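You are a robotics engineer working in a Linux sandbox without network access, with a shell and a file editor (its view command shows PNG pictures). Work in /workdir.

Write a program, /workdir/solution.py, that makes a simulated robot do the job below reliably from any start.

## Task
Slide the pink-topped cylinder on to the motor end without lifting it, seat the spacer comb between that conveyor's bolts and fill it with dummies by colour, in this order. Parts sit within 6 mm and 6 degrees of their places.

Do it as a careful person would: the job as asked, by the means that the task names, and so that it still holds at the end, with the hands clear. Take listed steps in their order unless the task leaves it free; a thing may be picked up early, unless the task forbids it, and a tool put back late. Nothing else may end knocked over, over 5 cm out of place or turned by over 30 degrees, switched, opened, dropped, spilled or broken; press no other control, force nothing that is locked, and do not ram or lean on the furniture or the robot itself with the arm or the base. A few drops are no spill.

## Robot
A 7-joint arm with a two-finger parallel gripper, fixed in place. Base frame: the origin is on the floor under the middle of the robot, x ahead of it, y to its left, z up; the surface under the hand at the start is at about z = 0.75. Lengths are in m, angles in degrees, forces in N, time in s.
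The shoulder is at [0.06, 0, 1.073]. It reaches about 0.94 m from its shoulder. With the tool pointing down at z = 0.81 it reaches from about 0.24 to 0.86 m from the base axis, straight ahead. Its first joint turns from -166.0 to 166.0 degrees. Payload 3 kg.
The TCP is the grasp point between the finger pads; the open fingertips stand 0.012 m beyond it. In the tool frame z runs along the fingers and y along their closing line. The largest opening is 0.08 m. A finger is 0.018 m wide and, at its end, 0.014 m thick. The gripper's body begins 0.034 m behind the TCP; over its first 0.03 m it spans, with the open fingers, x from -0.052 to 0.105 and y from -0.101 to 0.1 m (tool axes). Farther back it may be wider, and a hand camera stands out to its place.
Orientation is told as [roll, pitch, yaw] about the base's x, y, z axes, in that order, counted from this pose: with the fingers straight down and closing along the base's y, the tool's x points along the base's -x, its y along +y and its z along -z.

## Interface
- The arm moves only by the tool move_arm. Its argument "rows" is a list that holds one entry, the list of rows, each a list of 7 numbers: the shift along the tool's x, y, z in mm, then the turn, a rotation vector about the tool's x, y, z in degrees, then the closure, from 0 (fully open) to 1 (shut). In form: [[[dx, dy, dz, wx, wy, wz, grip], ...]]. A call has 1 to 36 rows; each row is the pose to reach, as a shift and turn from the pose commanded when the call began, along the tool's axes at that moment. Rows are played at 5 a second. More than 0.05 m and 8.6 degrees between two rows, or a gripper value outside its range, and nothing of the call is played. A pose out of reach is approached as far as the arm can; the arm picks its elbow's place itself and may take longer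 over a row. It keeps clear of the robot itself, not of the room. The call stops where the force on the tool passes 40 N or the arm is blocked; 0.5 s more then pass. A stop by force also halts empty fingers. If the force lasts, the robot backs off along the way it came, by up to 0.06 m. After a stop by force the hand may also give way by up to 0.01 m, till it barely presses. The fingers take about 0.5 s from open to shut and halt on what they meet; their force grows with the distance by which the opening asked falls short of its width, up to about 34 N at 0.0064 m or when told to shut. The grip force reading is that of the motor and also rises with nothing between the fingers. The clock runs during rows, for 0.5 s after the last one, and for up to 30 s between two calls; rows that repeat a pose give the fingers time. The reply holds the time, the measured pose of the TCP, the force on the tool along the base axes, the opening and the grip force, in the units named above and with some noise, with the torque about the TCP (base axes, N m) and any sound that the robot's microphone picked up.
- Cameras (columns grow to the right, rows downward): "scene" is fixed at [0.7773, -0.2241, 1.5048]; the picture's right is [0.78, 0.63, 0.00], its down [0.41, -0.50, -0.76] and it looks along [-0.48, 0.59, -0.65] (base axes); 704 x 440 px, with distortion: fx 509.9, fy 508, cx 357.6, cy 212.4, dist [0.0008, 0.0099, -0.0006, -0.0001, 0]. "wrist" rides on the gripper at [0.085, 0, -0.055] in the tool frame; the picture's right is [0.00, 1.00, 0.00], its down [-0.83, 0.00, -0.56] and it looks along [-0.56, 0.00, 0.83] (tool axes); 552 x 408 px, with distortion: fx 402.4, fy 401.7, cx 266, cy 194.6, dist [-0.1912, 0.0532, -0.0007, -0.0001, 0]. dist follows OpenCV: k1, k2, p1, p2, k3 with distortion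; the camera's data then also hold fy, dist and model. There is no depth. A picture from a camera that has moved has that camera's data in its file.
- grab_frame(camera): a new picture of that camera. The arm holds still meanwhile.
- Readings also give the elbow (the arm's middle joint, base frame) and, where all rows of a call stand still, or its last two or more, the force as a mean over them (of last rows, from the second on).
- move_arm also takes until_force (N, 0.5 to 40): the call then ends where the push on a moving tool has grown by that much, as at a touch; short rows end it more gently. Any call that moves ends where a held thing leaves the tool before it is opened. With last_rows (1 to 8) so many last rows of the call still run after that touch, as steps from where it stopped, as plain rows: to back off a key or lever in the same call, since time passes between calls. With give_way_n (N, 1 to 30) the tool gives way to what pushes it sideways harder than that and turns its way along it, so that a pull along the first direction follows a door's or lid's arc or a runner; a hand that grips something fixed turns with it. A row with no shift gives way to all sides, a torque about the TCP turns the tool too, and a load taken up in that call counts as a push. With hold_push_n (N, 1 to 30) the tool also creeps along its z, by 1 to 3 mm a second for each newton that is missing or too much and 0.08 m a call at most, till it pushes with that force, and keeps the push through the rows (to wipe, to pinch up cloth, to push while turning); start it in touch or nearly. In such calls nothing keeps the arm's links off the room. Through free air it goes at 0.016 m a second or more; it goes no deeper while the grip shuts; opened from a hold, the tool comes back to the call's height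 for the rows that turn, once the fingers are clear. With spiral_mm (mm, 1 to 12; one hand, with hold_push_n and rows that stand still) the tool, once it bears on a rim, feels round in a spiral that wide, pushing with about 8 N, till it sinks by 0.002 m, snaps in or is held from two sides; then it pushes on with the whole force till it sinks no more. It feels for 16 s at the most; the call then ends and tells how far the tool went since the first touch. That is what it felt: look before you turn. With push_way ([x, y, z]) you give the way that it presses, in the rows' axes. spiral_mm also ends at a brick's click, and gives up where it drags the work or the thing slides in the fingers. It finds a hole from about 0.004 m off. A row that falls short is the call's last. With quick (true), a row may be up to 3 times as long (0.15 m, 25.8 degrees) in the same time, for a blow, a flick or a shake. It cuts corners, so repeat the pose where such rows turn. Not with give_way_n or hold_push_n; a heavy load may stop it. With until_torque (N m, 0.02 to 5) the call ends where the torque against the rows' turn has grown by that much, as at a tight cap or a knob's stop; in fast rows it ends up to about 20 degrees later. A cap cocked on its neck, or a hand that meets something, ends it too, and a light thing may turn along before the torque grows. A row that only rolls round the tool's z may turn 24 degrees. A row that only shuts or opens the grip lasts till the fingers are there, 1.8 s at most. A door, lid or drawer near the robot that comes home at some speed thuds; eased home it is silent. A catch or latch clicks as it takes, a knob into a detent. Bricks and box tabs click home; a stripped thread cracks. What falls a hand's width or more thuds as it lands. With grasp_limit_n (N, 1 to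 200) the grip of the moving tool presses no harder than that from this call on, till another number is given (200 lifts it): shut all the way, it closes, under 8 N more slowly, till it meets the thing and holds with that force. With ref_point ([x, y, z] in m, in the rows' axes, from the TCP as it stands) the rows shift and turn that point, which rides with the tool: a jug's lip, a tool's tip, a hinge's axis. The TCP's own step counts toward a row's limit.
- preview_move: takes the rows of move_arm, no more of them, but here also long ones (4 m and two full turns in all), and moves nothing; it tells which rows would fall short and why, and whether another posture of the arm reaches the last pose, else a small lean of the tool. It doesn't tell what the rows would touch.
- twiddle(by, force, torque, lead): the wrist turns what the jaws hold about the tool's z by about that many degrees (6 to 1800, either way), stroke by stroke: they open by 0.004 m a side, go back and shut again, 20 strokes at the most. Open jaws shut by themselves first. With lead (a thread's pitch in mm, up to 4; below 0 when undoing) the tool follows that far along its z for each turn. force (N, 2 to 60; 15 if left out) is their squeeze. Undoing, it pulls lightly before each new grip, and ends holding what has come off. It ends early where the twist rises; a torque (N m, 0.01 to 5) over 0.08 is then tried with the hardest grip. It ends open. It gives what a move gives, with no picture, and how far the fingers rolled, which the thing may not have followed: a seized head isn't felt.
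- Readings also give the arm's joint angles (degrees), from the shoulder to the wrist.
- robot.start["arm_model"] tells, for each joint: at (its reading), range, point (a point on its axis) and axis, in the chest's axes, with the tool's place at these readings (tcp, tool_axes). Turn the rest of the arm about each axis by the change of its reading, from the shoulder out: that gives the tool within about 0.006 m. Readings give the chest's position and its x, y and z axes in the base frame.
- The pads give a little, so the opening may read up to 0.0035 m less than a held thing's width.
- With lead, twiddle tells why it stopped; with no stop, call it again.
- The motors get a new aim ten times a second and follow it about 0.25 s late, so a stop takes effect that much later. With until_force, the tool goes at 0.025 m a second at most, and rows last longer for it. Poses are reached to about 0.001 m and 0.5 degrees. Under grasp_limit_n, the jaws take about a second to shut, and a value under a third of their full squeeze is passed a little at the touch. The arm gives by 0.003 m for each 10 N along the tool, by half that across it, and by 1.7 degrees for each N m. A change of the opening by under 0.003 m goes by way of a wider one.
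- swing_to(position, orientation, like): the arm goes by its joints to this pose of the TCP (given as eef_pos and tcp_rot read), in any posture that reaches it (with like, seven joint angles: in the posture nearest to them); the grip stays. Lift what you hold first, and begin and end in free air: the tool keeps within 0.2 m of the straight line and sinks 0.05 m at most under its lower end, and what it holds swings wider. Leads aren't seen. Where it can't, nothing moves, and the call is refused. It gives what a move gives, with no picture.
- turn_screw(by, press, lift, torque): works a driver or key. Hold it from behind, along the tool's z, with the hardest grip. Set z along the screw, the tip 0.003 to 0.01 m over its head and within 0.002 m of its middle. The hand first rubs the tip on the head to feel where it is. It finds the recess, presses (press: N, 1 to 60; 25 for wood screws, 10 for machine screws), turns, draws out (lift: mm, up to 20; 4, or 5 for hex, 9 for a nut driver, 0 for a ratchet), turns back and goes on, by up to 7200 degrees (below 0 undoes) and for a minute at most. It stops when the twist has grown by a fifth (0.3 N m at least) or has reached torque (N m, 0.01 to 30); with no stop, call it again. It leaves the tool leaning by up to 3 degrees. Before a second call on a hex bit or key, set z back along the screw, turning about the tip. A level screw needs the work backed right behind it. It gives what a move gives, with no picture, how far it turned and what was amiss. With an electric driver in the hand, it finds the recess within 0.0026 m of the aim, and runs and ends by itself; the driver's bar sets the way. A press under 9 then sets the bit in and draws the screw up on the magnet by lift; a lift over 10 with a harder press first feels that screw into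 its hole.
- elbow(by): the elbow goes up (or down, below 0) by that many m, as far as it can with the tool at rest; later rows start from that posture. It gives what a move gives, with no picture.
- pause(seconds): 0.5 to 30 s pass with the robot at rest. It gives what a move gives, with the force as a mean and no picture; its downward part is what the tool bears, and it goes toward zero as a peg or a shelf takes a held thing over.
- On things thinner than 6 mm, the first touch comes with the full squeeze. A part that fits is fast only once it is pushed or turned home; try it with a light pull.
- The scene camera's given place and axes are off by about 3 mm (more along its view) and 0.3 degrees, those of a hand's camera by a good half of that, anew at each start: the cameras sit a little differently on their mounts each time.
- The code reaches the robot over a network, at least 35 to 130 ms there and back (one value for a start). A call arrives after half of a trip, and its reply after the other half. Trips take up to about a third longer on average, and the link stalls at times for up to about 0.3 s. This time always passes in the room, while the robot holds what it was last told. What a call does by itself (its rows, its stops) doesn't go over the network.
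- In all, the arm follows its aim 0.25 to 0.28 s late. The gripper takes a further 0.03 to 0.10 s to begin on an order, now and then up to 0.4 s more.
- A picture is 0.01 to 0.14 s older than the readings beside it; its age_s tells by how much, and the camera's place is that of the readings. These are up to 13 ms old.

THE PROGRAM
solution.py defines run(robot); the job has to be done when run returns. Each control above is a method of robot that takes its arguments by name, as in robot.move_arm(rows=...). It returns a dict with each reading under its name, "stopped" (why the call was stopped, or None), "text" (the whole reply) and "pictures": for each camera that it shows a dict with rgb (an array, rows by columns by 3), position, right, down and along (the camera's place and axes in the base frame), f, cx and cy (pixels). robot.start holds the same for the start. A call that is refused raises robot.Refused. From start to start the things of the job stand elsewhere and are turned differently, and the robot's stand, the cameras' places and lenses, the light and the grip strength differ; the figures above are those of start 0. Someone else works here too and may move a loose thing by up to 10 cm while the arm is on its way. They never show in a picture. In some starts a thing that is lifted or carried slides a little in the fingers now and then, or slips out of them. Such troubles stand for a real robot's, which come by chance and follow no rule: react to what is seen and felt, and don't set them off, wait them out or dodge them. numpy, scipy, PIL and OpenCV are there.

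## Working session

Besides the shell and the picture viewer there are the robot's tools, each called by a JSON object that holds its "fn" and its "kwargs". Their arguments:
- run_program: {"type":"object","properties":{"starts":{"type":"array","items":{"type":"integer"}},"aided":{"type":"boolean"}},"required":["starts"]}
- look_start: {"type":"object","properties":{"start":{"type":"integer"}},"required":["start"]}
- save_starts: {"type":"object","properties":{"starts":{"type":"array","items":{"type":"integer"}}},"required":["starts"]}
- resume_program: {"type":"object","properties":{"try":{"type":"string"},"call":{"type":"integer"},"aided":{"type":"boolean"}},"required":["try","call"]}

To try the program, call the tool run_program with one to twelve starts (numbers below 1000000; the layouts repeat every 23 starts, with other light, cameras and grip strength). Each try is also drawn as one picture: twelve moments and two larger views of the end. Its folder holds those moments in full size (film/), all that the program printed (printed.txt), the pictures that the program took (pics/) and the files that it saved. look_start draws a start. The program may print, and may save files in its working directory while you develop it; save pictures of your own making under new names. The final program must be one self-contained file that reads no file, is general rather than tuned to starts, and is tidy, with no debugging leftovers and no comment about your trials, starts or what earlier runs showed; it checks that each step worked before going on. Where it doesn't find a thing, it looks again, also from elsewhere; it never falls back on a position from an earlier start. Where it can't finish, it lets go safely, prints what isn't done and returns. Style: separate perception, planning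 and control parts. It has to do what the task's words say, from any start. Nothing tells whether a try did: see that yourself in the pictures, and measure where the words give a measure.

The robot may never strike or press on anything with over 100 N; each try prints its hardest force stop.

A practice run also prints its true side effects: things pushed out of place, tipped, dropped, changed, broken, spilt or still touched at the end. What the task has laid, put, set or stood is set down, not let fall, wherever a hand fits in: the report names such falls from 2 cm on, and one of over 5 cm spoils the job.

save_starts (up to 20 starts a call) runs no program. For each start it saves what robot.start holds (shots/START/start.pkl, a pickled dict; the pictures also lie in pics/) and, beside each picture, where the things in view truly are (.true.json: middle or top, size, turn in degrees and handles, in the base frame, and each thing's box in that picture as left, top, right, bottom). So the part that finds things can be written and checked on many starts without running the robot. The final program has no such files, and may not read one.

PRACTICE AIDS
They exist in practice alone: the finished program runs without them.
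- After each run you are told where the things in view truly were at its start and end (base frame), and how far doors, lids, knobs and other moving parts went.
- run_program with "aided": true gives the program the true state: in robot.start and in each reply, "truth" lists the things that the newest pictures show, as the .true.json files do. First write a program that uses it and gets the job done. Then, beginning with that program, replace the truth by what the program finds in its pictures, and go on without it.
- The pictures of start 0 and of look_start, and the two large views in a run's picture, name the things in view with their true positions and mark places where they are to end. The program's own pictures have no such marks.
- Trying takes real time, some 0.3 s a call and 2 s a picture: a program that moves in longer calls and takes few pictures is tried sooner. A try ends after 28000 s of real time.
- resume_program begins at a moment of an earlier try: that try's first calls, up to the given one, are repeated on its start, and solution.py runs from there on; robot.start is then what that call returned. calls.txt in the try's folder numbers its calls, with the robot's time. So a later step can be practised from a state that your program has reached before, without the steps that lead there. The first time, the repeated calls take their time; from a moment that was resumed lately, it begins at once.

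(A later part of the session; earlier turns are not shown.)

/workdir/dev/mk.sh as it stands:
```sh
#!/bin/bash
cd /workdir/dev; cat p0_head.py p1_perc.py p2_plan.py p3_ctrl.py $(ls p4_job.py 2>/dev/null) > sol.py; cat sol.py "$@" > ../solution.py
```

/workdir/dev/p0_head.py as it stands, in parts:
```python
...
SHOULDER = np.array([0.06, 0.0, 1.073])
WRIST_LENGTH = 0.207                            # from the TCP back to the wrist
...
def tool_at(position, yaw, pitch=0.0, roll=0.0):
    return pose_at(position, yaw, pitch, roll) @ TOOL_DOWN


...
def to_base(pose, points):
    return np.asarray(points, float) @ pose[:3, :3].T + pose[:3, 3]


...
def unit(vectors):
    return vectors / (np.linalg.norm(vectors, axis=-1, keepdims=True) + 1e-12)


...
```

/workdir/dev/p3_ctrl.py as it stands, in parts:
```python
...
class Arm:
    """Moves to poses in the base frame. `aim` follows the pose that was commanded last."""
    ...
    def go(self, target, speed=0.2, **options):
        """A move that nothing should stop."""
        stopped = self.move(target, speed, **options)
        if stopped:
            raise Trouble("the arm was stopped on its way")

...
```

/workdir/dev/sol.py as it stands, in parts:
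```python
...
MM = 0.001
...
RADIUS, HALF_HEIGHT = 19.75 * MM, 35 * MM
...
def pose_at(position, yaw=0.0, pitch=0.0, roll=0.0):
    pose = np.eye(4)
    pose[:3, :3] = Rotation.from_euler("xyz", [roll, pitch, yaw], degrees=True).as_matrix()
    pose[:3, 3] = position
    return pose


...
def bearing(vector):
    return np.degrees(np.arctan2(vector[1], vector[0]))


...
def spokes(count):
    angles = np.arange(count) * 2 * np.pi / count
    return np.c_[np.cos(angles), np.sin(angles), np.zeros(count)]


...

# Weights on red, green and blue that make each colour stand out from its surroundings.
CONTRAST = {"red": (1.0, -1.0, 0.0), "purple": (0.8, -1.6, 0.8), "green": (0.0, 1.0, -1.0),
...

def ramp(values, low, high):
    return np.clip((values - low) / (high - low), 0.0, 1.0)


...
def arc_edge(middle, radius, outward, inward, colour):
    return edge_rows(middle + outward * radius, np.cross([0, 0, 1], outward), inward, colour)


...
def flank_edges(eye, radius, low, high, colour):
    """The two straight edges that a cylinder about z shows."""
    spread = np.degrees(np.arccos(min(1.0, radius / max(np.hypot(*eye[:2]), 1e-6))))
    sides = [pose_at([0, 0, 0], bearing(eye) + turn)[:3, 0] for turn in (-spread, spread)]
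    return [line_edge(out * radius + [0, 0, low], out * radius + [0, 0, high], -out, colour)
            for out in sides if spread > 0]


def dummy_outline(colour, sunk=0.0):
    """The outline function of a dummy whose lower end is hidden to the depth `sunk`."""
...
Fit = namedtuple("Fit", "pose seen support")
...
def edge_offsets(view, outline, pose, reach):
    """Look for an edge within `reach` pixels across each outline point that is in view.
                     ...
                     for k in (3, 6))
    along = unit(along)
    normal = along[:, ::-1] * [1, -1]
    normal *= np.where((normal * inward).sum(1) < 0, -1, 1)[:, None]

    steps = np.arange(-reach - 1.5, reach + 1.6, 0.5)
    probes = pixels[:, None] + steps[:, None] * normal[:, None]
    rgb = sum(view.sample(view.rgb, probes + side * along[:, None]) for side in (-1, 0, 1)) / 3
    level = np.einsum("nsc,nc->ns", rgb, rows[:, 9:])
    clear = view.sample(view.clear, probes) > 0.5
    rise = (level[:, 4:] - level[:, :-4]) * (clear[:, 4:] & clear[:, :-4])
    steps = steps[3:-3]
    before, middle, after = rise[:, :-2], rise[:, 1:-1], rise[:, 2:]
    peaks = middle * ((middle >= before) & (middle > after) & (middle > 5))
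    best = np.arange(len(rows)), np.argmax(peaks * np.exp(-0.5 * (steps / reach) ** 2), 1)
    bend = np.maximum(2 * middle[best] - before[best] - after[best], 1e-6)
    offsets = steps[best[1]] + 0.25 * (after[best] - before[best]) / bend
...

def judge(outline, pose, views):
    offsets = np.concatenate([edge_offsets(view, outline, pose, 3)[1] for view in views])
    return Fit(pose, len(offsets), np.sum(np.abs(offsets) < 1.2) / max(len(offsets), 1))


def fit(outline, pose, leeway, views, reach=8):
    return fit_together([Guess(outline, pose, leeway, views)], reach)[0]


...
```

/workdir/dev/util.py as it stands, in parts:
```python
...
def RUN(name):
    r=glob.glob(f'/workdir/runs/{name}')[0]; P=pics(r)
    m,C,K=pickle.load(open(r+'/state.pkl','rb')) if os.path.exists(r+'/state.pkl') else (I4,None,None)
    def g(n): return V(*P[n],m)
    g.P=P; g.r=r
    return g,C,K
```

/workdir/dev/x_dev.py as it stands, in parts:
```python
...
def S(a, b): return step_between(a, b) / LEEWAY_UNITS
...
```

{"fn": "run_program", "kwargs": {"starts": [0,4,12]}}

```text
start 0: the program ran to its end; ended at 326 s after 217 calls; force stops 0; side effects: none; picture: runs/013_start0/film.png
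truly, at the start (base frame, m): pink-topped cylinder middle [0.361, 0.628, 0.864], turned -45.0 degrees; spacer comb middle [0.303, 0.47, 0.771], turned -45.0 degrees; red dummy middle [0.304, 0.227, 0.785], turned 1.0 degrees; purple dummy middle [0.544, 0.247, 0.785], turned -144.0 degrees; purple dummy middle [0.517, 0.116, 0.785], turned -110.0 degrees; red dummy middle [0.412, 0.29, 0.785], turned 171.0 degrees; pink-spot cap middle [0.361, 0.628, 0.896], turned -45.0 degrees; front drive wheel middle [0.676, 0.3, 0.801], turned to 0.0 degrees (shut 0.0, open 360.0); sensor lead middle [0.68, 0.287, 0.759]
truly, at the end (base frame, m): pink-topped cylinder middle [0.658, 0.329, 0.864], turned -45.0 degrees; spacer comb middle [0.51, 0.475, 0.852], turned -45.0 degrees; red dummy middle [0.437, 0.549, 0.864], turned -2.0 degrees; purple dummy middle [0.484, 0.501, 0.864], turned -74.0 degrees; purple dummy middle [0.537, 0.449, 0.864], turned -109.0 degrees; red dummy middle [0.584, 0.4, 0.864], turned 171.0 degrees; pink-spot cap middle [0.658, 0.329, 0.896], turned -45.0 degrees; front drive wheel middle [0.676, 0.3, 0.801], turned to 0.0 degrees (shut 0.0, open 360.0); sensor lead middle [0.68, 0.287, 0.759]; control lead middle [0.754, 0.348, 0.788]; speed table note middle [0.7, 0.175, 0.751], its own corners [[0.628, 0.174, 0.75], [0.698, 0.103, 0.75], [0.772, 0.177, 0.75], [0.702, 0.248, 0.75]], 100% lying open; pin note middle [0.758, 0.248, 0.75], its own corners [[0.712, 0.261, 0.75], [0.787, 0.21, 0.75], [0.804, 0.236, 0.75], [0.73, 0.286, 0.75]], 100% lying open; rear drive wheel middle [0.846, 0.487, 0.801], turned to 0.0 degrees (shut 0.0, open 360.0); wiring list middle [0.857, 0.355, 0.75], turned -42.0 degrees
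truly, parts that move: front drive wheel turns from 0 (shut) to 360 (open) degrees: 0 at the start, 0 to 0 on the way, 0 at the end; power switch turns from -11 (shut) to 11 (open) degrees: 11 at the start, 11 to 11 on the way, 11 at the end; front belt selector turns from -45 (shut) to 45 (open) degrees: 0 at the start, 0 to 0 on the way, 0 at the end; rear drive wheel turns from 0 (shut) to 360 (open) degrees: 0 at the start, 0 to 0 on the way, 0 at the end; front idler wheel turns from 0 (shut) to 360 (open) degrees: 0 at the start, 0 to 0 on the way, 0 at the end; rear idler wheel turns from 0 (shut) to 360 (open) degrees: 0 at the start, 0 to 0 on the way, 0 at the end; rear belt selector turns from -45 (shut) to 45 (open) degrees: 0 at the start, 0 to 0 on the way, 0 at the end
Trouble: the cylinder is no longer where it was seen.
Trouble: the cylinder is no longer where it was seen.
All done.

start 4: the program ran to its end; ended at 417 s after 273 calls; force stops 0; side effects: none; picture: runs/013_start4/film.png
truly, at the start (base frame, m): pink-topped cylinder middle [0.502, 0.628, 0.864], turned -45.0 degrees; spacer comb middle [0.411, 0.42, 0.771], turned -53.0 degrees; red dummy middle [0.755, 0.119, 0.785], turned -145.0 degrees; purple dummy middle [0.594, 0.144, 0.785], turned -25.0 degrees; purple dummy middle [0.678, 0.196, 0.785], turned -86.0 degrees; red dummy middle [0.552, 0.29, 0.785], turned -142.0 degrees; pink-spot cap middle [0.502, 0.628, 0.896], turned -45.0 degrees; front idler wheel middle [0.482, 0.636, 0.801], turned to 0.0 degrees (shut 0.0, open 360.0)
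truly, at the end (base frame, m): pink-topped cylinder middle [0.8, 0.33, 0.864], turned -45.0 degrees; spacer comb middle [0.652, 0.474, 0.852], turned -45.0 degrees; red dummy middle [0.755, 0.119, 0.785], turned -145.0 degrees; purple dummy middle [0.646, 0.229, 0.785], turned -25.0 degrees; purple dummy middle [0.625, 0.5, 0.864], turned -47.0 degrees; red dummy middle [0.577, 0.549, 0.864], turned -145.0 degrees; pink-spot cap middle [0.8, 0.33, 0.896], turned -45.0 degrees; front drive wheel middle [0.818, 0.301, 0.801], turned to 0.0 degrees (shut 0.0, open 360.0); sensor lead middle [0.821, 0.288, 0.759]; control lead middle [0.895, 0.348, 0.788]; speed table note middle [0.841, 0.176, 0.751], its own corners [[0.769, 0.174, 0.75], [0.84, 0.103, 0.75], [0.914, 0.177, 0.75], [0.843, 0.248, 0.75]], 100% lying open; pin note middle [0.9, 0.249, 0.75], its own corners [[0.854, 0.261, 0.75], [0.928, 0.211, 0.75], [0.946, 0.237, 0.75], [0.871, 0.287, 0.75]], 100% lying open; rear drive wheel middle [0.988, 0.488, 0.801], turned to 0.0 degrees (shut 0.0, open 360.0); wiring list middle [0.999, 0.355, 0.75], turned -42.0 degrees
truly, parts that move: front idler wheel turns from 0 (shut) to 360 (open) degrees: 0 at the start, 0 to 0 on the way, 0 at the end; front drive wheel turns from 0 (shut) to 360 (open) degrees: 0 at the start, 0 to 0 on the way, 0 at the end; front belt selector turns from -45 (shut) to 45 (open) degrees: 0 at the start, 0 to 0 on the way, 0 at the end; rear belt selector turns from -45 (shut) to 45 (open) degrees: 0 at the start, 0 to 0 on the way, 0 at the end; rear drive wheel turns from 0 (shut) to 360 (open) degrees: 0 at the start, 0 to 0 on the way, 0 at the end; rear idler wheel turns from 0 (shut) to 360 (open) degrees: 0 at the start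, 0 to 0 on the way, 0 at the end; power switch turns from -11 (shut) to 11 (open) degrees: 11 at the start, 11 to 11 on the way, 11 at the end
Trouble: the arm does not reach the pose.
Trouble: the purple dummy is no longer where it was seen.
Trouble: the arm does not reach the pose.
Trouble: the arm does not reach the pose.
Trouble: the arm does not reach the pose.
Not done: put a purple dummy into hole 3; put a red dummy into hole 4.

start 12: the program ran to its end; ended at 278 s after 182 calls; force stops 0; side effects: none; picture: runs/013_start12/film.png
truly, at the start (base frame, m): pink-topped cylinder middle [0.65, 0.139, 0.864], turned -90.0 degrees; spacer comb middle [0.403, 0.071, 0.771], turned 47.0 degrees; red dummy middle [0.472, -0.266, 0.785], turned 45.0 degrees; purple dummy middle [0.353, -0.251, 0.785], turned 106.0 degrees; purple dummy middle [0.488, -0.108, 0.785], turned 135.0 degrees; red dummy middle [0.476, -0.193, 0.785], turned -106.0 degrees; front belt selector middle [0.546, -0.522, 0.802], turned to 0.0 degrees (shut -45.0, open 45.0)
truly, at the end (base frame, m): pink-topped cylinder middle [0.648, -0.284, 0.864], turned -90.0 degrees; spacer comb middle [0.645, -0.076, 0.852], turned 90.0 degrees; red dummy middle [0.645, 0.029, 0.864], turned -15.0 degrees; purple dummy middle [0.646, -0.039, 0.864], turned 101.0 degrees; purple dummy middle [0.646, -0.114, 0.864], turned 178.0 degrees; red dummy middle [0.645, -0.181, 0.864], turned -54.0 degrees; pink-spot cap middle [0.648, -0.284, 0.896], turned -90.0 degrees; front drive wheel middle [0.641, -0.316, 0.801], turned to 0.0 degrees (shut 0.0, open 360.0); sensor lead middle [0.634, -0.328, 0.759]; control lead middle [0.729, -0.337, 0.788]; speed table note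 middle [0.569, -0.421, 0.751], its own corners [[0.517, -0.371, 0.75], [0.516, -0.471, 0.75], [0.621, -0.471, 0.75], [0.622, -0.371, 0.75]], 100% lying open; pin note middle [0.662, -0.411, 0.75], its own corners [[0.638, -0.369, 0.75], [0.655, -0.458, 0.75], [0.686, -0.452, 0.75], [0.668, -0.363, 0.75]], 100% lying open; power switch middle [0.609, -0.51, 0.796], turned to 11.0 degrees (shut -11.0, open 11.0); front belt selector middle [0.546, -0.522, 0.802], turned to 0.0 degrees (shut -45.0, open 45.0); rear drive wheel middle [0.893, -0.304, 0.801], turned to 0.0 degrees (shut 0.0, open 360.0); wiring list middle [0.807, -0.405, 0.75], turned -87.0 degrees
truly, parts that move: front belt selector turns from -45 (shut) to 45 (open) degrees: 0 at the start, 0 to 0 on the way, 0 at the end; front drive wheel turns from 0 (shut) to 360 (open) degrees: 0 at the start, 0 to 0 on the way, 0 at the end; power switch turns from -11 (shut) to 11 (open) degrees: 11 at the start, 11 to 11 on the way, 11 at the end; rear belt selector turns from -45 (shut) to 45 (open) degrees: 0 at the start, 0 to 0 on the way, 0 at the end; rear drive wheel turns from 0 (shut) to 360 (open) degrees: 0 at the start, 0 to 0 on the way, 0 at the end; front idler wheel turns from 0 (shut) to 360 (open) degrees: 0 at the start, 0 to 0 on the way, 0 at the end; rear idler wheel turns from 0 (shut) to 360 (open) degrees: 0 at the start, 0 to 0 on the way, 0 at the end; jog button slides from 0 (shut) to 3 (open) mm: -0 at the start, -0 to -0 on the way, -0 at the end
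All done.
```

```bash
cd /workdir/runs; for r in 013_*; do echo == $r; grep -E '^    (cyl|lowered|seated|filled|hole|SLID|TROUBLE|survey)' $r/log.txt; done
```

```text
== 013_start0
    survey [np.float64(0.9184168012924071), np.float64(0.9994655264564404)] [ 0.8  -0.78 -1.32 -0.18  0.14  0.11] [0.51 0.47 0.85]
    cyl [-214.65    3.94   19.  ]
    TROUBLE the cylinder is no longer where it was seen
    cyl [-214.69    4.4    19.  ]
    cyl [-214.77    3.65   19.  ]
    TROUBLE the cylinder is no longer where it was seen
    cyl [-214.76    3.75   19.  ]
    cyl [-214.63    4.     19.  ]
    SLID 43 1.0 [-1.37  0.33  0.57 -0.01  2.19 -0.  ]
    cyl [207.09   2.57  19.  ]
    lowered comb [-0.73  0.08  0.18  0.    0.1  -0.14]
    seated 1.0 [-0.53  0.   -0.1   0.04  0.01 -0.18]
    SLID 60 1.0 [ 0.34  1.22 -1.3  -0.08  0.31 -0.  ]
    hole 155 1.0 [ 0.11  0.18  0.    0.    0.   -0.  ]
    lowered red dummy [-0.12 -1.53 -1.29  0.02  0.11 -0.05]
    filled 69 0.8406 [ 0.01 -2.49 -1.94  0.   -0.   -0.  ]
    SLID 55 0.6545 [-4.04  2.67 10.23  1.36  6.83 -0.  ]
    hole 153 1.0 [ 0.06 -0.04  0.    0.    0.    0.01]
    SLID 61 0.7705 [  8.05  -1.89 -11.13  -1.37  -5.97  -0.  ]
    lowered purple dummy [ 0.6  -0.45 -1.47 -0.11 -0.05  0.17]
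    filled 69 0.8406 [-0.38 -0.99 -1.08  0.   -0.    0.  ]
    SLID 62 1.0 [ 0.12  1.07 -1.32 -0.17  0.08  0.  ]
    hole 188 0.9734 [-0.13 -0.02  0.    0.    0.   -0.01]
    lowered purple dummy [ 0.4  -1.33 -1.61  0.03 -0.02 -0.05]
    filled 69 0.7971 [ 0.59 -1.83 -1.05  0.   -0.   -0.  ]
    SLID 62 1.0 [-0.5   1.03 -0.88  0.17  0.22 -0.  ]
    hole 127 0.9606 [0.03 0.04 0.   0.   0.   0.02]
    lowered red dummy [ 0.25 -0.75 -0.78  0.17  0.02 -0.05]
    filled 69 0.8116 [ 0.53 -1.55 -1.66  0.   -0.   -0.  ]
== 013_start12
    survey [np.float64(0.8930276981852913), np.float64(1.0)] [ 0.34  1.35 -1.59  0.22 -0.07  0.02] [ 0.65 -0.08  0.85]
    cyl [-214.37    3.81   19.  ]
    SLID 45 1.0 [-0.87 -0.59  0.52  0.15  1.87 -0.  ]
    cyl [208.87   2.12  19.  ]
    SLID 201 1.0 [ 0.86 -0.83  0.26  0.07  0.03  0.08]
    lowered comb [-0.02  0.22 -0.27  0.07 -0.07  0.  ]
    seated 1.0 [ 0.03 -0.49 -0.14 -0.18 -0.07  0.01]
    SLID 60 1.0 [-0.27 -0.18 -1.61 -0.61 -0.47 -0.  ]
    SLID 60 0.9333 [ 1.13 -0.88 -0.27  0.16  0.39 -0.  ]
    hole 152 1.0 [0.2  0.14 0.   0.   0.   0.04]
    lowered red dummy [ 0.03  0.05 -1.88  0.04  0.13 -0.17]
    filled 69 0.7826 [ 0.63 -1.58 -2.74  0.   -0.    0.  ]
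    SLID 62 1.0 [-0.06 -1.49 -1.56 -0.42 -0.03 -0.  ]
    SLID 55 0.5273 [-4.78  1.06  9.25  0.62  2.86  0.  ]
    hole 149 1.0 [ 0.02 -0.16  0.    0.    0.    0.01]
    SLID 62 0.6935 [ 6.24 -1.33 -9.29 -0.59 -1.5  -0.  ]
    lowered purple dummy [ 0.35 -0.33 -1.57  0.01 -0.06  0.13]
    filled 69 0.7971 [ 0.06 -1.18 -1.44  0.   -0.    0.  ]
    SLID 62 1.0 [ 0.08 -1.22 -1.76 -0.24  0.42  0.  ]
    SLID 65 0.8308 [ 1.41 -0.89 -2.11  0.68  3.35 -0.  ]
    hole 187 0.9572 [-0.27 -0.05  0.    0.    0.    0.  ]
    SLID 63 0.8254 [-2.29  1.07  0.95 -0.35 -3.1  -0.  ]
    lowered purple dummy [-0.21  0.06 -2.76  0.09 -0.03  0.24]
    filled 69 0.7826 [ 0.04 -1.85 -2.13  0.   -0.    0.  ]
    SLID 63 0.9206 [-0.53 -0.5  -2.28  0.37 -1.04  0.  ]
    hole 125 0.952 [-0.43 -0.04  0.    0.    0.   -0.  ]
    lowered red dummy [ 0.18  0.54 -2.16 -0.04 -0.04 -0.05]
    filled 69 0.7826 [ 0.96 -1.05 -2.66  0.   -0.    0.  ]
== 013_start4
    survey [np.float64(0.9022421524663677), np.float64(1.0)] [ 0.87  1.44  0.92  0.03 -0.03  0.24] [0.65 0.47 0.85]
    cyl [-214.62    4.39   19.  ]
    SLID 44 0.8864 [-2.21 -0.22  0.82 -0.02  1.82  0.  ]
    cyl [207.2    3.36  19.  ]
    lowered comb [ 0.7  -0.57  0.01  0.1  -0.1  -0.22]
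    seated 1.0 [ 0.83 -0.08 -0.04 -0.05  0.1  -0.09]
    SLID 62 1.0 [ 0.31  1.72 -0.73  0.27  0.15 -0.  ]
    hole 145 1.0 [ 0.24  0.13  0.    0.    0.   -0.03]
    lowered red dummy [ 0.29  0.04 -0.74  0.07 -0.05 -0.18]
    filled 69 0.8116 [ 1.27 -1.07 -2.13  0.   -0.   -0.  ]
    SLID 61 1.0 [ 0.04  0.83 -1.04  0.2   0.18 -0.  ]
    SLID 57 0.5614 [-4.08  2.28  8.53  0.74  2.63 -0.  ]
    hole 149 1.0 [ 0.08  0.08  0.    0.    0.   -0.01]
    SLID 61 0.7869 [ 5.36 -1.75 -8.55 -0.65 -2.25 -0.  ]
    lowered purple dummy [-0.01  0.09 -1.23 -0.01  0.06 -0.1 ]
    filled 69 0.8116 [ 0.02 -0.38 -1.37  0.   -0.   -0.  ]
    SLID 62 1.0 [ 0.04  1.4  -0.98  0.05 -0.08 -0.  ]
    hole 197 1.0 [-0.16 -0.29  0.    0.    0.   -0.  ]
    TROUBLE the arm does not reach the pose
    filled 69 0.087 [ 1.11  0.5   1.51  0.   -0.    0.  ]
    TROUBLE the purple dummy is no longer where it was seen
    filled 69 0.058 [ 0.23 -0.74  0.28  0.    0.   -0.  ]
    hole 163 1.0 [ 0.01 -0.01  0.    0.    0.   -0.03]
    TROUBLE the arm does not reach the pose
    filled 69 0.0725 [-0.28 -1.61  0.77  0.   -0.   -0.  ]
    hole 167 1.0 [ 0.02 -0.15  0.    0.    0.    0.01]
    TROUBLE the arm does not reach the pose
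    filled 69 0.0435 [ 0.88 -0.47  0.84  0.   -0.   -0.  ]
    hole 152 1.0 [0.11 0.03 0.   0.   0.   0.02]
    TROUBLE the arm does not reach the pose
    filled 69 0.0725 [ 0.74  0.03 -0.29 -0.    0.   -0.  ]
```

```bash
cd /workdir/runs; f(){ sed -e 's/ T \[[^]]*\]//' | cut -c1-170; }; grep -B5 -m1 TROUBLE 013_start0/log.txt | f; grep -E 'confirm cyl' 013*/log.txt | f;  grep -B14 -m1 TROUBLE 013_start4/log.txt | f; grep -B9 'TROUBLE the purple' 013_start4/log.txt | f; grep -B2 'SLID 55' 013_start12/log.txt | f
```

```text
32 move 2  t 52.6 [359.4 629.2 877.9] [-0.1, 0.1, 45.3] F [-0.4, -0.4, 0.2] w 0.0702 0.0 J [ 77  40 -15  91  12  51  12]  
33 move 2  t 53.8 [359.5 629.2 877.8] [-0.1, 0.1, 45.3] F [-0.1, -0.8, -0.1] w 0.0702 0.0 J [ 77  40 -15  91  12  51  12]  
34 move 2  t 54.8 [360.1 628.6 877.4] [-0.1, 0.1, 44.8] F [0.5, -0.1, 0.0] w 0.0702 0.0 J [ 77  40 -15  91  12  51  13]  
35 grab_frame
    confirm cylinder 53 0.434 [0.06 0.33 0.   0.   0.   0.  ]
    TROUBLE the cylinder is no longer where it was seen
013_start0/log.txt:    confirm cylinder 54 0.8333 [-0.12  0.04  0.    0.    0.    0.  ]
013_start0/log.txt:    confirm cylinder 53 0.434 [0.06 0.33 0.   0.   0.   0.  ]
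013_start0/log.txt:    confirm cylinder 54 0.7222 [-0.08 -0.03  0.    0.    0.    0.  ]
013_start0/log.txt:    confirm cylinder 53 0.4717 [ 0.37 -0.13  0.    0.    0.    0.  ]
013_start0/log.txt:    confirm cylinder 53 0.8302 [-0.33  0.27  0.    0.    0.    0.  ]
013_start0/log.txt:    confirm cylinder 53 0.5472 [ 0.45 -0.11  0.    0.    0.    0.  ]
013_start12/log.txt:    confirm cylinder 53 0.8491 [ 0.17 -0.21  0.    0.    0.   -0.  ]
013_start12/log.txt:    confirm cylinder 53 0.5849 [0.12 0.04 0.   0.   0.   0.  ]
013_start4/log.txt:    confirm cylinder 54 0.7037 [-0.08  0.12  0.    0.    0.    0.  ]
013_start4/log.txt:    confirm cylinder 53 0.5472 [0.74 0.24 0.   0.   0.   0.01]
145 move 13  t 231.9 [657.9 380.7 973.4] [0.0, 0.0, 114.6] F [-0.5, 0.1, 0.0] w 0.0385 42.0 J [164 -76 -91  80 -76  92 -51]  {'out of reach, approached as far as the arm 
146 move 4  t 232.7 [658.3 380.5 973.8] [-0.1, 0.0, 114.6] F [0.1, 0.7, -0.5] w 0.0385 41.5 J [164 -76 -91  80 -76  92 -51]  {'out of reach, approached as far as the arm 
147 grab_frame
    hold 0.0385 62 0.9677 [ 0.1   0.03 -0.   -0.    0.    0.  ]
    hole 197 1.0 [-0.16 -0.29  0.    0.    0.   -0.  ]
148 move 13  t 233.9 [659.3 380.1 973.5] [-0.1, 0.0, 114.6] F [-0.3, 0.3, 0.2] w 0.0385 41.8 J [164 -75 -92  80 -75  91 -51]  {'out of reach, approached as far as the arm
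149 grab_frame
    hold 0.0385 62 0.9839 [ 0.12  0.02 -0.   -0.    0.    0.  ]
150 move 14  t 235.2 [660.1 380.  972.4] [-0.1, 0.0, 114.1] F [0.0, 0.2, -0.8] w 0.0385 41.6 J [164 -75 -92  80 -75  91 -51]  {'out of reach, approached as far as the arm
151 move 13  t 236.2 [661.6 379.  971.5] [-0.1, 0.0, 114.1] F [-0.8, -0.3, -0.8] w 0.0385 41.6 J [164 -75 -92  79 -75  91 -51]  {'out of reach, approached as far as the a
152 move 13  t 237.2 [662.5 379.3 970.5] [-0.5, -0.4, 113.6] F [0.2, -0.3, 0.3] w 0.0385 42.1 J [164 -75 -92  80 -75  90 -50]  {'out of reach, approached as far as the ar
153 move 13  t 238.3 [662.4 379.5 969.8] [-0.5, -0.4, 113.6] F [0.5, 0.0, 0.3] w 0.0385 42.2 J [164 -77 -90  80 -77  91 -50]  {'out of reach, approached as far as the arm
154 move 13  t 239.3 [663.5 379.  968.4] [-0.4, -0.3, 113.1] F [0.0, 0.7, -0.5] w 0.0385 42.4 J [164 -79 -88  79 -79  93 -50]  {'out of reach, approached as far as the ar
155 move 13  t 240.4 [663.8 379.9 967.3] [-0.5, -0.4, 113.1] F [0.4, -0.1, 0.3] w 0.0385 41.9 J [164 -78 -90  79 -78  92 -50]  {'out of reach, approached as far as the ar
    TROUBLE the arm does not reach the pose
    filled 69 0.087 [ 1.11  0.5   1.51  0.   -0.    0.  ]
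164 move 13  t 261.5 [ 486.   145.3 1084.9] [0.2, -0.3, 45.2] F [-0.3, -0.2, 0.4] w 0.0556 0.0 J [112 -76 -64 129 -62 100  22]  
165 grab_frame
    dummies {'red': [(array([ 0.32, -0.18]), 1.0)], 'purple': [(array([ 0.19, -0.27]), 1.0)]}
166 move 3  t 263.4 [ 486.1  145.3 1084.8] [0.2, -0.2, 45.2] F [0.5, 0.2, -0.7] w 0.0694 0.0 J [112 -76 -64 129 -62 100  22]  
167 move 14  t 266.9 [594.7 141.8 975. ] [0.2, -0.1, 113.3] F [-0.2, 0.1, 0.0] w 0.0694 0.0 J [121 -82 -80 118 -78  95 -53]  
168 move 6  t 268.7 [594.7 141.8 856.2] [0.2, 0.0, 113.3] F [-0.7, -0.1, -0.7] w 0.0694 0.1 J [121 -82 -95 120 -85  82 -53]  
169 grab_frame
    confirm purple dummy 130 0.0 [-0.  0.  0.  0.  0. -0.]
    TROUBLE the purple dummy is no longer where it was seen
116 grab_frame
    hold 0.0387 62 0.5968 [ 0.31 -0.16  0.    0.   -0.    0.  ]
    SLID 55 0.5273 [-4.78  1.06  9.25  0.62  2.86  0.  ]
```

```bash
cd /workdir/runs; for s in 4 12 0; do echo; grep ' move ' 013_start$s/log.txt | sed -E 's/^([0-9]+) move.* J \[ *([-0-9]+) +([-0-9]+) +([-0-9]+).*/\1:\2,\3,\4/' | awk -F'[:,]' '{if (($4-p)^2>30 || NR==1) {printf "%s ", $0; p=$4}}' | cut -c1-900; done; grep -A14 '^145 time' 013_start4/texts.txt | cut -c1-400; grep -c 'out of reach' 013*/log.txt
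```

```text
3:62,-37,-20 5:40,49,-30 7:53,42,-40 9:84,-30,-30 11:82,14,-38 17:71,16,-29 19:76,37,-37 21:94,43,-52 28:86,48,-43 38:72,51,-37 48:83,-29,-30 60:87,8,-38 62:57,48,-30 78:57,-21,-36 84:58,33,-26 89:66,12,-37 91:63,47,-27 105:75,34,-37 107:73,-26,-49 111:56,42,-43 119:61,33,-51 121:63,49,-35 130:75,38,-47 132:79,-31,-54 135:121,-33,-100 136:134,-41,-118 138:139,-47,-125 143:121,-32,-100 145:164,-76,-91 157:121,-79,-82 158:122,-82,-98 161:120,-74,-83 162:164,-74,-89 164:112,-76,-64 167:121,-82,-80 168:121,-82,-95 170:120,-76,-82 171:164,-74,-89 173:111,-76,-64 176:137,-78,-84 177:138,-82,-96 179:140,-82,-103 189:136,-72,-88 204:138,-80,-101 207:136,-72,-88 210:109,-71,-65 213:137,-74,-87 214:138,-81,-97 221:137,-75,-87 236:139,-83,-99 239:138,-74,-87 242:110,-73,-64 245:138,-75,-86 246:138,-82,-97 248:140,-82,-103 253:137,-72,-88 268:138,-84,-98 271:138,-73,-88 

3:7,-37,-10 5:2,18,-33 7:14,11,-41 9:22,-52,-10 13:22,-33,-24 15:35,-22,-13 17:46,-21,-45 29:50,24,-39 48:23,-53,-11 51:14,-27,-3 61:9,14,-17 80:32,-5,-65 81:21,21,-51 83:12,28,-40 88:35,-5,-68 90:51,20,-51 95:46,26,-45 99:66,2,-65 101:14,-64,-43 104:34,-65,-72 105:42,-63,-93 107:48,-64,-104 112:35,-64,-72 114:107,-50,-98 117:109,-54,-104 124:106,-50,-98 125:90,-37,-90 127:22,-71,-47 130:66,-46,-77 131:81,-45,-101 133:89,-48,-113 138:66,-46,-77 140:101,-52,-97 145:104,-56,-104 153:101,-52,-98 154:85,-41,-91 156:21,-70,-46 159:60,-48,-80 160:72,-48,-102 162:80,-51,-112 167:60,-47,-80 169:98,-55,-98 174:100,-59,-104 180:98,-55,-98 

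3:52,-33,-3 5:45,20,-21 9:70,-40,-1 13:69,-17,-11 15:75,9,-5 19:69,17,-12 21:88,21,-24 28:79,32,-18 37:57,15,-30 39:68,11,-22 46:76,32,-15 53:56,15,-29 55:67,10,-21 62:75,32,-14 82:64,-40,5 95:50,23,-4 115:54,-31,-12 141:54,-46,-23 144:62,7,-36 147:55,29,-25 152:63,7,-37 154:66,25,-18 166:74,13,-27 171:87,-19,-73 172:130,-22,-120 174:140,-30,-133 179:87,-18,-73 181:86,34,-51 191:103,29,-69 193:162,54,-143 196:143,31,-104 197:114,28,-69 199:103,34,-55 204:144,28,-105 206:86,41,-60 213:82,48,-53 215:86,41,-60 216:99,39,-75 
145 time: 231.9
eef_pos: [0.6579, 0.3807, 0.9734]
tcp_rot: [0.0, 0.0, 114.6]
contact_force: [-0.5, 0.1, 0.0]
wrist_torque: [0.03, 0.0, 0.0]
grip_width: 0.0385
grasp_force: 42.0
joint angles: [163.8, -76.0, -90.7, 79.8, -76.1, 91.7, -50.8]
elbow: [0.3757, -0.0065, 1.1483]
out of reach, approached as far as the arm can: row 9 (row 9: joint 1 at its end (1 is at the shoulder); short by 0.019 m and 0.0 degrees)
joints allow a turn about the tool's z of: [170.0, -150.0]
chest position: [0.0, -0.0, 1.0729]
chest axes: [[1.0, -0.0001, 0.0], [0.0001, 1.0, 0.0], [0.0, 0.0, 1.0]]
146 time: 232.7
eef_pos: [0.6583, 0.3805, 0.9738]
013_start0/log.txt:0
013_start12/log.txt:0
013_start4/log.txt:36
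```

```bash
cd /workdir/dev && cat > x_probe.py <<'E'

def run(robot):
    arm=Arm(robot); f=open('log.txt','w')
    def sw():
        axis=unit(to_base(arm.pose,[0,0,-WRIST_LENGTH])-SHOULDER); side=unit(np.cross([0,0,1],axis)); e=np.array(arm.readings['elbow'])-SHOULDER
        return round(np.degrees(np.arctan2(e@side,e@np.cross(axis,side))))
    def rep(t): r=arm.readings; print(t,r['time'],r['eef_pos'],r['tcp_rot'],np.round(r['joint angles']),r['elbow'],sw(),r['stopped'],file=f,flush=True)
    def el(b):
        try: arm.readings=robot.elbow(by=b); rep(f'elbow {b}'); print('     ',[l for l in arm.readings['text'].split('\n') if l.split(':')[0] not in arm.readings],file=f)
        except Exception as e: print('refused',b,e,file=f)
    rep('0'); el(.003); el(.01); el(.2); el(.2)
    for p,y,pt in (([.55,.29,.975],115,0),([.62,.5,.975],115,0),([.55,.4,1.0],45,0),([.48,.14,1.08],45,0),([.6,.2,1.1],45,20),([.4,.1,.975],115,0)):
        arm.go(tool_at(p,y,pt)); rep('go'); el(.2)
E
./mk.sh x_probe.py
```

```text
(no output)
```

{"fn": "resume_program", "kwargs": {"try": "013_start4", "call": 21}}

```text
start 4: the program ran to its end; ended at 74 s after 17 calls; force stops 0; side effects: none; picture: runs/014_start4/film.png
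truly, at the start (base frame, m): pink-topped cylinder middle [0.502, 0.628, 0.864], turned -45.0 degrees; spacer comb middle [0.411, 0.42, 0.771], turned -53.0 degrees; red dummy middle [0.755, 0.119, 0.785], turned -145.0 degrees; purple dummy middle [0.594, 0.144, 0.785], turned -25.0 degrees; purple dummy middle [0.678, 0.196, 0.785], turned -86.0 degrees; red dummy middle [0.552, 0.29, 0.785], turned -142.0 degrees; pink-spot cap middle [0.502, 0.628, 0.896], turned -45.0 degrees; front idler wheel middle [0.482, 0.636, 0.801], turned to 0.0 degrees (shut 0.0, open 360.0)
truly, at the end (base frame, m): pink-topped cylinder middle [0.502, 0.628, 0.864], turned -45.0 degrees; spacer comb middle [0.411, 0.42, 0.771], turned -53.0 degrees; red dummy middle [0.755, 0.119, 0.785], turned -145.0 degrees; purple dummy middle [0.594, 0.144, 0.785], turned -25.0 degrees; purple dummy middle [0.678, 0.196, 0.785], turned -86.0 degrees; red dummy middle [0.552, 0.29, 0.785], turned -142.0 degrees
truly, parts that move: front idler wheel turns from 0 (shut) to 360 (open) degrees: 0 at the start, 0 to 0 on the way, 0 at the end; front drive wheel turns from 0 (shut) to 360 (open) degrees: 0 at the start, 0 to 0 on the way, 0 at the end; rear drive wheel turns from 0 (shut) to 360 (open) degrees: 0 at the start, 0 to 0 on the way, 0 at the end; rear idler wheel turns from 0 (shut) to 360 (open) degrees: 0 at the start, 0 to 0 on the way, 0 at the end
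```

```bash
cd /workdir/runs; cat $(ls -d 0* | tail -n1)/log.txt
```

```text
0 42.1 [0.4487, 0.5851, 0.9953] [0.0, -0.1, 5.5] [ 94.  43. -52.  84.  35.  70.  33.] [0.1068, 0.2574, 1.2698] 35 None
elbow 0.003 43.2 [0.4487, 0.5851, 0.9954] [0.0, -0.1, 5.5] [ 94.  43. -52.  84.  35.  70.  33.] [0.1068, 0.2574, 1.2698] 35 None
      []
elbow 0.01 44.3 [0.4483, 0.5853, 0.9953] [0.0, -0.1, 5.5] [ 92.  41. -47.  84.  31.  69.  34.] [0.111, 0.2519, 1.2742] 32 None
      []
elbow 0.2 45.6 [0.4482, 0.5855, 0.9953] [0.0, -0.1, 5.5] [ 79.  34. -29.  85.  18.  65.  41.] [0.1444, 0.2264, 1.2911] 18 None
      []
elbow 0.2 46.8 [0.4485, 0.5853, 0.995] [0.0, -0.1, 5.5] [ 68.  32. -15.  85.   9.  64.  46.] [0.168, 0.2134, 1.2995] 9 None
      []
go 51.8 [0.5487, 0.2903, 0.975] [0.1, -0.1, 114.7] [ 39.  10.  -9. 121.   2.  49. -86.] [0.173, 0.0756, 1.3715] 2 None
elbow 0.2 52.8 [0.5487, 0.2904, 0.975] [0.1, -0.1, 114.7] [ 39.  10.  -9. 121.   2.  49. -86.] [0.173, 0.0756, 1.3715] 2 None
      []
go 55.4 [0.6202, 0.5007, 0.9743] [0.1, -0.1, 114.7] [ 45.  43.  -5.  68.   4.  68. -75.] [0.2622, 0.1919, 1.2479] 4 None
elbow 0.2 56.4 [0.6202, 0.5006, 0.9746] [0.1, -0.1, 114.7] [ 45.  43.  -5.  68.   4.  68. -75.] [0.2622, 0.1919, 1.2479] 4 None
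      []
go 60.0 [0.5491, 0.3999, 1.0007] [-0.1, -0.1, 45.0] [ 56.  19. -18. 105.   7.  57. -10.] [0.1808, 0.131, 1.347] 6 None
elbow 0.2 61.0 [0.5491, 0.3999, 1.0005] [-0.1, -0.1, 45.0] [ 56.  19. -18. 105.   7.  57. -10.] [0.1808, 0.131, 1.347] 6 None
      []
go 64.0 [0.4801, 0.1404, 1.0805] [-0.1, -0.1, 45.0] [ 48. -21. -27. 137. -11.  62. -18.] [0.0571, -0.0557, 1.3948] -10 None
elbow 0.2 65.0 [0.4801, 0.1406, 1.0805] [-0.1, -0.1, 45.0] [ 48. -21. -27. 137. -11.  62. -18.] [0.0596, -0.0586, 1.3945] -11 None
      []
go 67.0 [0.5996, 0.1999, 1.0986] [0.2, 20.0, 45.1] [ 47.  18. -28.  91.  -0.  91. -26.] [0.2002, 0.0923, 1.3511] 8 None
elbow 0.2 68.0 [0.5995, 0.1999, 1.0988] [0.2, 20.0, 45.0] [ 47.  18. -28.  91.  -0.  91. -26.] [0.2002, 0.0923, 1.3511] 8 None
      []
go 72.2 [0.4002, 0.0999, 0.9756] [0.0, -0.2, 114.9] [ 49. -31. -36. 160. -23.  49. -81.] [0.0268, -0.1116, 1.374] -18 None
elbow 0.2 73.9 [0.4002, 0.1, 0.9755] [0.0, -0.2, 114.9] [ 18. -26.  -2. 161.  -1.  46. -98.] [-0.0026, -0.0228, 1.3934] -1 None
      []
```

```bash
cd /workdir/dev && python3 - <<'E'
s=open('p1_perc.py').read()
a=s.index('# Weights on red'); b=s.index('def ramp')
s=s[:a]+'''# Two sets of weights on red, green and blue: the lesser sum makes the colour stand out.
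CONTRAST = {"red": (1, -1, 0) * 2, "purple": (2.4, -2.4, 0, 0, -1.2, 1.2),
            "green": (0, 1, -1) * 2, "white": (0.2, 0.2, 0.2) * 2}


'''+s[b:]
s=s.replace('''level = np.einsum("nsc,nc->ns", rgb, rows[:, 9:])''','''level = np.einsum("nsc,nkc->nsk", rgb, rows[:, 9:].reshape(-1, 2, 3)).min(-1)''')
a=s.index('def judge'); b=s.index('def fit(')
s=s[:a]+'''def judge(outline, pose, views):
    hits = np.concatenate([np.abs(offsets) < 0.8 + 0.3 * MM * np.linalg.norm(slopes, axis=1)
                           for view in views
                           for _, offsets, slopes in [edge_offsets(view, outline, pose, 3)]])
    return Fit(pose, len(hits), hits.sum() / max(len(hits), 1))


'''+s[b:]
open('p1_perc.py','w').write(s)
E
./mk.sh x_dev.py; cat > t11.py <<'E'
from util import *
import sol
data={'red':[],'purple':[],'cylinder':[]}
for name in ('013_start0','013_start4','013_start12'):
    g,C,K=RUN(name); n=None; cur=[]
    for l in open(g.r+'/log.txt'):
        if 'grab_frame' in l: n=int(l.split()[0])
        if 'confirm' in l and 'comb' not in l:
            cur.append(n); kind=l.split()[1]
        if 'TROUBLE' in l: cur=[]
        if 'hold' in l and len(cur)==2: data[kind].append(([g(k) for k in cur],C)); cur=[]
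def ev(kind,o,z):
    E=[];D=[]
    for vs,C in data[kind]:
        t=vs[1].tool; p=pose_at([*t[:2,3],C[2,3]+z],bearing(t[:2,1])-90)
        f=fit(o,p,(9,9,.01,.01,.01,.01),vs,10)
        E.append([np.sqrt(np.nanmean(np.minimum(edge_offsets(v,o,f.pose,3)[1]**2,4))) for v in vs])
        D.append(np.concatenate([S(f.pose,fit(o,f.pose,(9,9,9,.01,.01,.01),[v]).pose)[[0,2]] for v in vs]))
    return np.mean(E,0),np.mean(D,0),np.std(D,0)
for kind in ('red','purple'):
  for ch in (1.2,1.5,1.8):
    for R in (19.6,19.8,20):
        sol.CHAMFER=ch*MM; sol.RADIUS=R*MM
        print(kind,ch,R,*ev(kind,dummy_outline(kind),-.06))
for band in (2,2.5,3,3.5):
    for R in (19.6,19.8,20,20.2):
        R*=MM
        def o(eye):
            out = spokes(64)[spokes(64) @ eye > R]
            return np.vstack(flank_edges(eye, R, 8 * MM - HALF_HEIGHT, band*MM - 2 * MM, "white")+ [arc_edge([0, 0, band*MM], R, out, [0, 0, -1], "white")])
        print(band,round(R/MM,1),*ev('cylinder',o,.019))
E
python3 t11.py
```

```text
Traceback (most recent call last):
  File "/workdir/dev/t11.py", line 24, in <module>
    print(kind,ch,R,*ev(kind,dummy_outline(kind),-.06))
                     ~~^^^^^^^^^^^^^^^^^^^^^^^^^^^^^^^
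  File "/workdir/dev/t11.py", line 16, in ev
    f=fit(o,p,(9,9,.01,.01,.01,.01),vs,10)
  File "/workdir/dev/sol.py", line 409, in fit
    return fit_together([Guess(outline, pose, leeway, views)], reach)[0]
           ~~~~~~~~~~~~^^^^^^^^^^^^^^^^^^^^^^^^^^^^^^^^^^^^^^^^^^^^^^
  File "/workdir/dev/sol.py", line 381, in fit_together
    points, offset, slope = edge_offsets(view, guess.outline, poses[k], span)
                            ~~~~~~~~~~~~^^^^^^^^^^^^^^^^^^^^^^^^^^^^^^^^^^^^^
  File "/workdir/dev/sol.py", line 334, in edge_offsets
    rows = outline(to_local(pose, view.camera[:3, 3]))
  File "/workdir/dev/sol.py", line 294, in outline
    rows = flank_edges(eye, RADIUS, sunk - wall, wall, colour)
  File "/workdir/dev/sol.py", line 286, in flank_edges
    return [line_edge(out * radius + [0, 0, low], out * radius + [0, 0, high], -out, colour)
            ~~~~~~~~~^^^^^^^^^^^^^^^^^^^^^^^^^^^^^^^^^^^^^^^^^^^^^^^^^^^^^^^^^^^^^^^^^^^^^^^
  File "/workdir/dev/sol.py", line 234, in line_edge
    return edge_rows(points, unit(end - start), inward, colour)
  File "/workdir/dev/sol.py", line 227, in edge_rows
    return np.hstack([np.broadcast_to(column, points.shape)
                      ~~~~~~~~~~~~~~~^^^^^^^^^^^^^^^^^^^^^^
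ValueError: operands could not be broadcast together with remapped shapes [original->remapped]: (6,)  and requested shape (33,3)
```

```bash
cd /workdir/dev && sed -i 's/np.broadcast_to(column, points.shape)/np.broadcast_to(column, (len(points), np.shape(column)[-1]))/' p1_perc.py && ./mk.sh x_dev.py && python3 t11.py
```

```text
red 1.2 19.6 [0.77 0.32] [ 0.08 -0.7   0.    0.04] [0.18 0.3  0.11 0.25]
red 1.2 19.8 [0.96 0.71] [ 0.51 -1.56  0.55 -1.04] [0.14 0.31 0.2  0.27]
red 1.2 20 [0.91 0.95] [ 0.43 -2.39  0.65 -2.11] [0.29 0.3  0.43 0.27]
red 1.5 19.6 [0.46 0.43] [ 0.15 -0.34  0.17 -0.28] [0.18 0.29 0.14 0.26]
red 1.5 19.8 [0.79 0.8 ] [ 0.45 -1.17  0.66 -1.35] [0.12 0.29 0.22 0.27]
red 1.5 20 [1.09 1.01] [ 0.44 -2.06  0.73 -2.41] [0.33 0.26 0.5  0.28]
red 1.8 19.6 [0.38 0.53] [ 0.04  0.05  0.24 -0.57] [0.17 0.29 0.18 0.26]
red 1.8 19.8 [0.57 0.92] [ 0.51 -0.82  0.8  -1.64] [0.15 0.26 0.23 0.27]
red 1.8 20 [1.  1.1] [ 0.96 -1.79  1.21 -2.71] [0.57 0.26 0.67 0.28]
purple 1.2 19.6 [0.62 0.32] [ 0.14 -0.63  0.01  0.04] [0.21 0.44 0.15 0.33]
purple 1.2 19.8 [0.94 0.6 ] [ 0.37 -1.47  0.39 -1.03] [0.23 0.41 0.17 0.35]
purple 1.2 20 [0.93 0.95] [ 0.16 -2.35  0.32 -2.1 ] [0.37 0.42 0.35 0.37]
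purple 1.5 19.6 [0.4  0.38] [ 0.12 -0.26  0.12 -0.26] [0.2  0.41 0.19 0.34]
purple 1.5 19.8 [0.77 0.71] [ 0.36 -1.12  0.52 -1.33] [0.24 0.41 0.22 0.36]
purple 1.5 20 [1.07 1.01] [ 0.3  -2.06  0.49 -2.4 ] [0.39 0.43 0.43 0.37]
purple 1.8 19.6 [0.41 0.44] [ 0.05  0.1   0.21 -0.57] [0.21 0.4  0.21 0.34]
purple 1.8 19.8 [0.58 0.82] [ 0.52 -0.82  0.73 -1.64] [0.26 0.42 0.23 0.36]
purple 1.8 20 [1.01 1.1 ] [ 1.02 -1.8   1.15 -2.69] [0.47 0.44 0.54 0.36]
2 19.6 [1.07 1.29] [-2.41  4.09 -2.18  2.33] [0.35 0.03 0.35 0.19]
2 19.8 [0.93 1.24] [-1.74  2.96 -1.52  1.74] [0.28 0.07 0.26 0.13]
2 20.0 [0.7  1.07] [-1.09  1.85 -0.85  1.15] [0.21 0.15 0.19 0.14]
2 20.2 [0.59 0.91] [-0.44  0.72 -0.21  0.56] [0.17 0.24 0.15 0.2 ]
2.5 19.6 [1.   1.19] [-2.05  3.59 -1.81  1.82] [0.26 0.02 0.26 0.19]
2.5 19.8 [0.8  1.03] [-1.41  2.47 -1.16  1.22] [0.23 0.06 0.22 0.15]
2.5 20.0 [0.64 0.8 ] [-0.82  1.35 -0.57  0.63] [0.22 0.15 0.21 0.15]
2.5 20.2 [0.62 0.66] [-0.25  0.22 -0.01  0.05] [0.16 0.25 0.15 0.2 ]
3 19.6 [0.91 1.06] [-1.69  3.09 -1.49  1.36] [0.26 0.02 0.27 0.17]
3 19.8 [0.71 0.83] [-1.06  1.97 -0.85  0.76] [0.2  0.07 0.21 0.13]
3 20.0 [0.59 0.59] [-0.44  0.84 -0.22  0.16] [0.12 0.17 0.11 0.14]
3 20.2 [0.57 0.62] [ 0.11 -0.26  0.36 -0.44] [0.12 0.25 0.1  0.21]
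3.5 19.6 [0.91 0.87] [-1.15  2.59 -0.95  0.86] [0.14 0.03 0.2  0.17]
3.5 19.8 [0.76 0.6 ] [-0.55  1.46 -0.34  0.26] [0.03 0.07 0.08 0.12]
3.5 20.0 [0.6  0.62] [-0.13  0.34  0.08 -0.33] [0.09 0.16 0.07 0.14]
3.5 20.2 [0.6  0.84] [ 0.39 -0.78  0.62 -0.94] [0.12 0.25 0.1  0.21]
```

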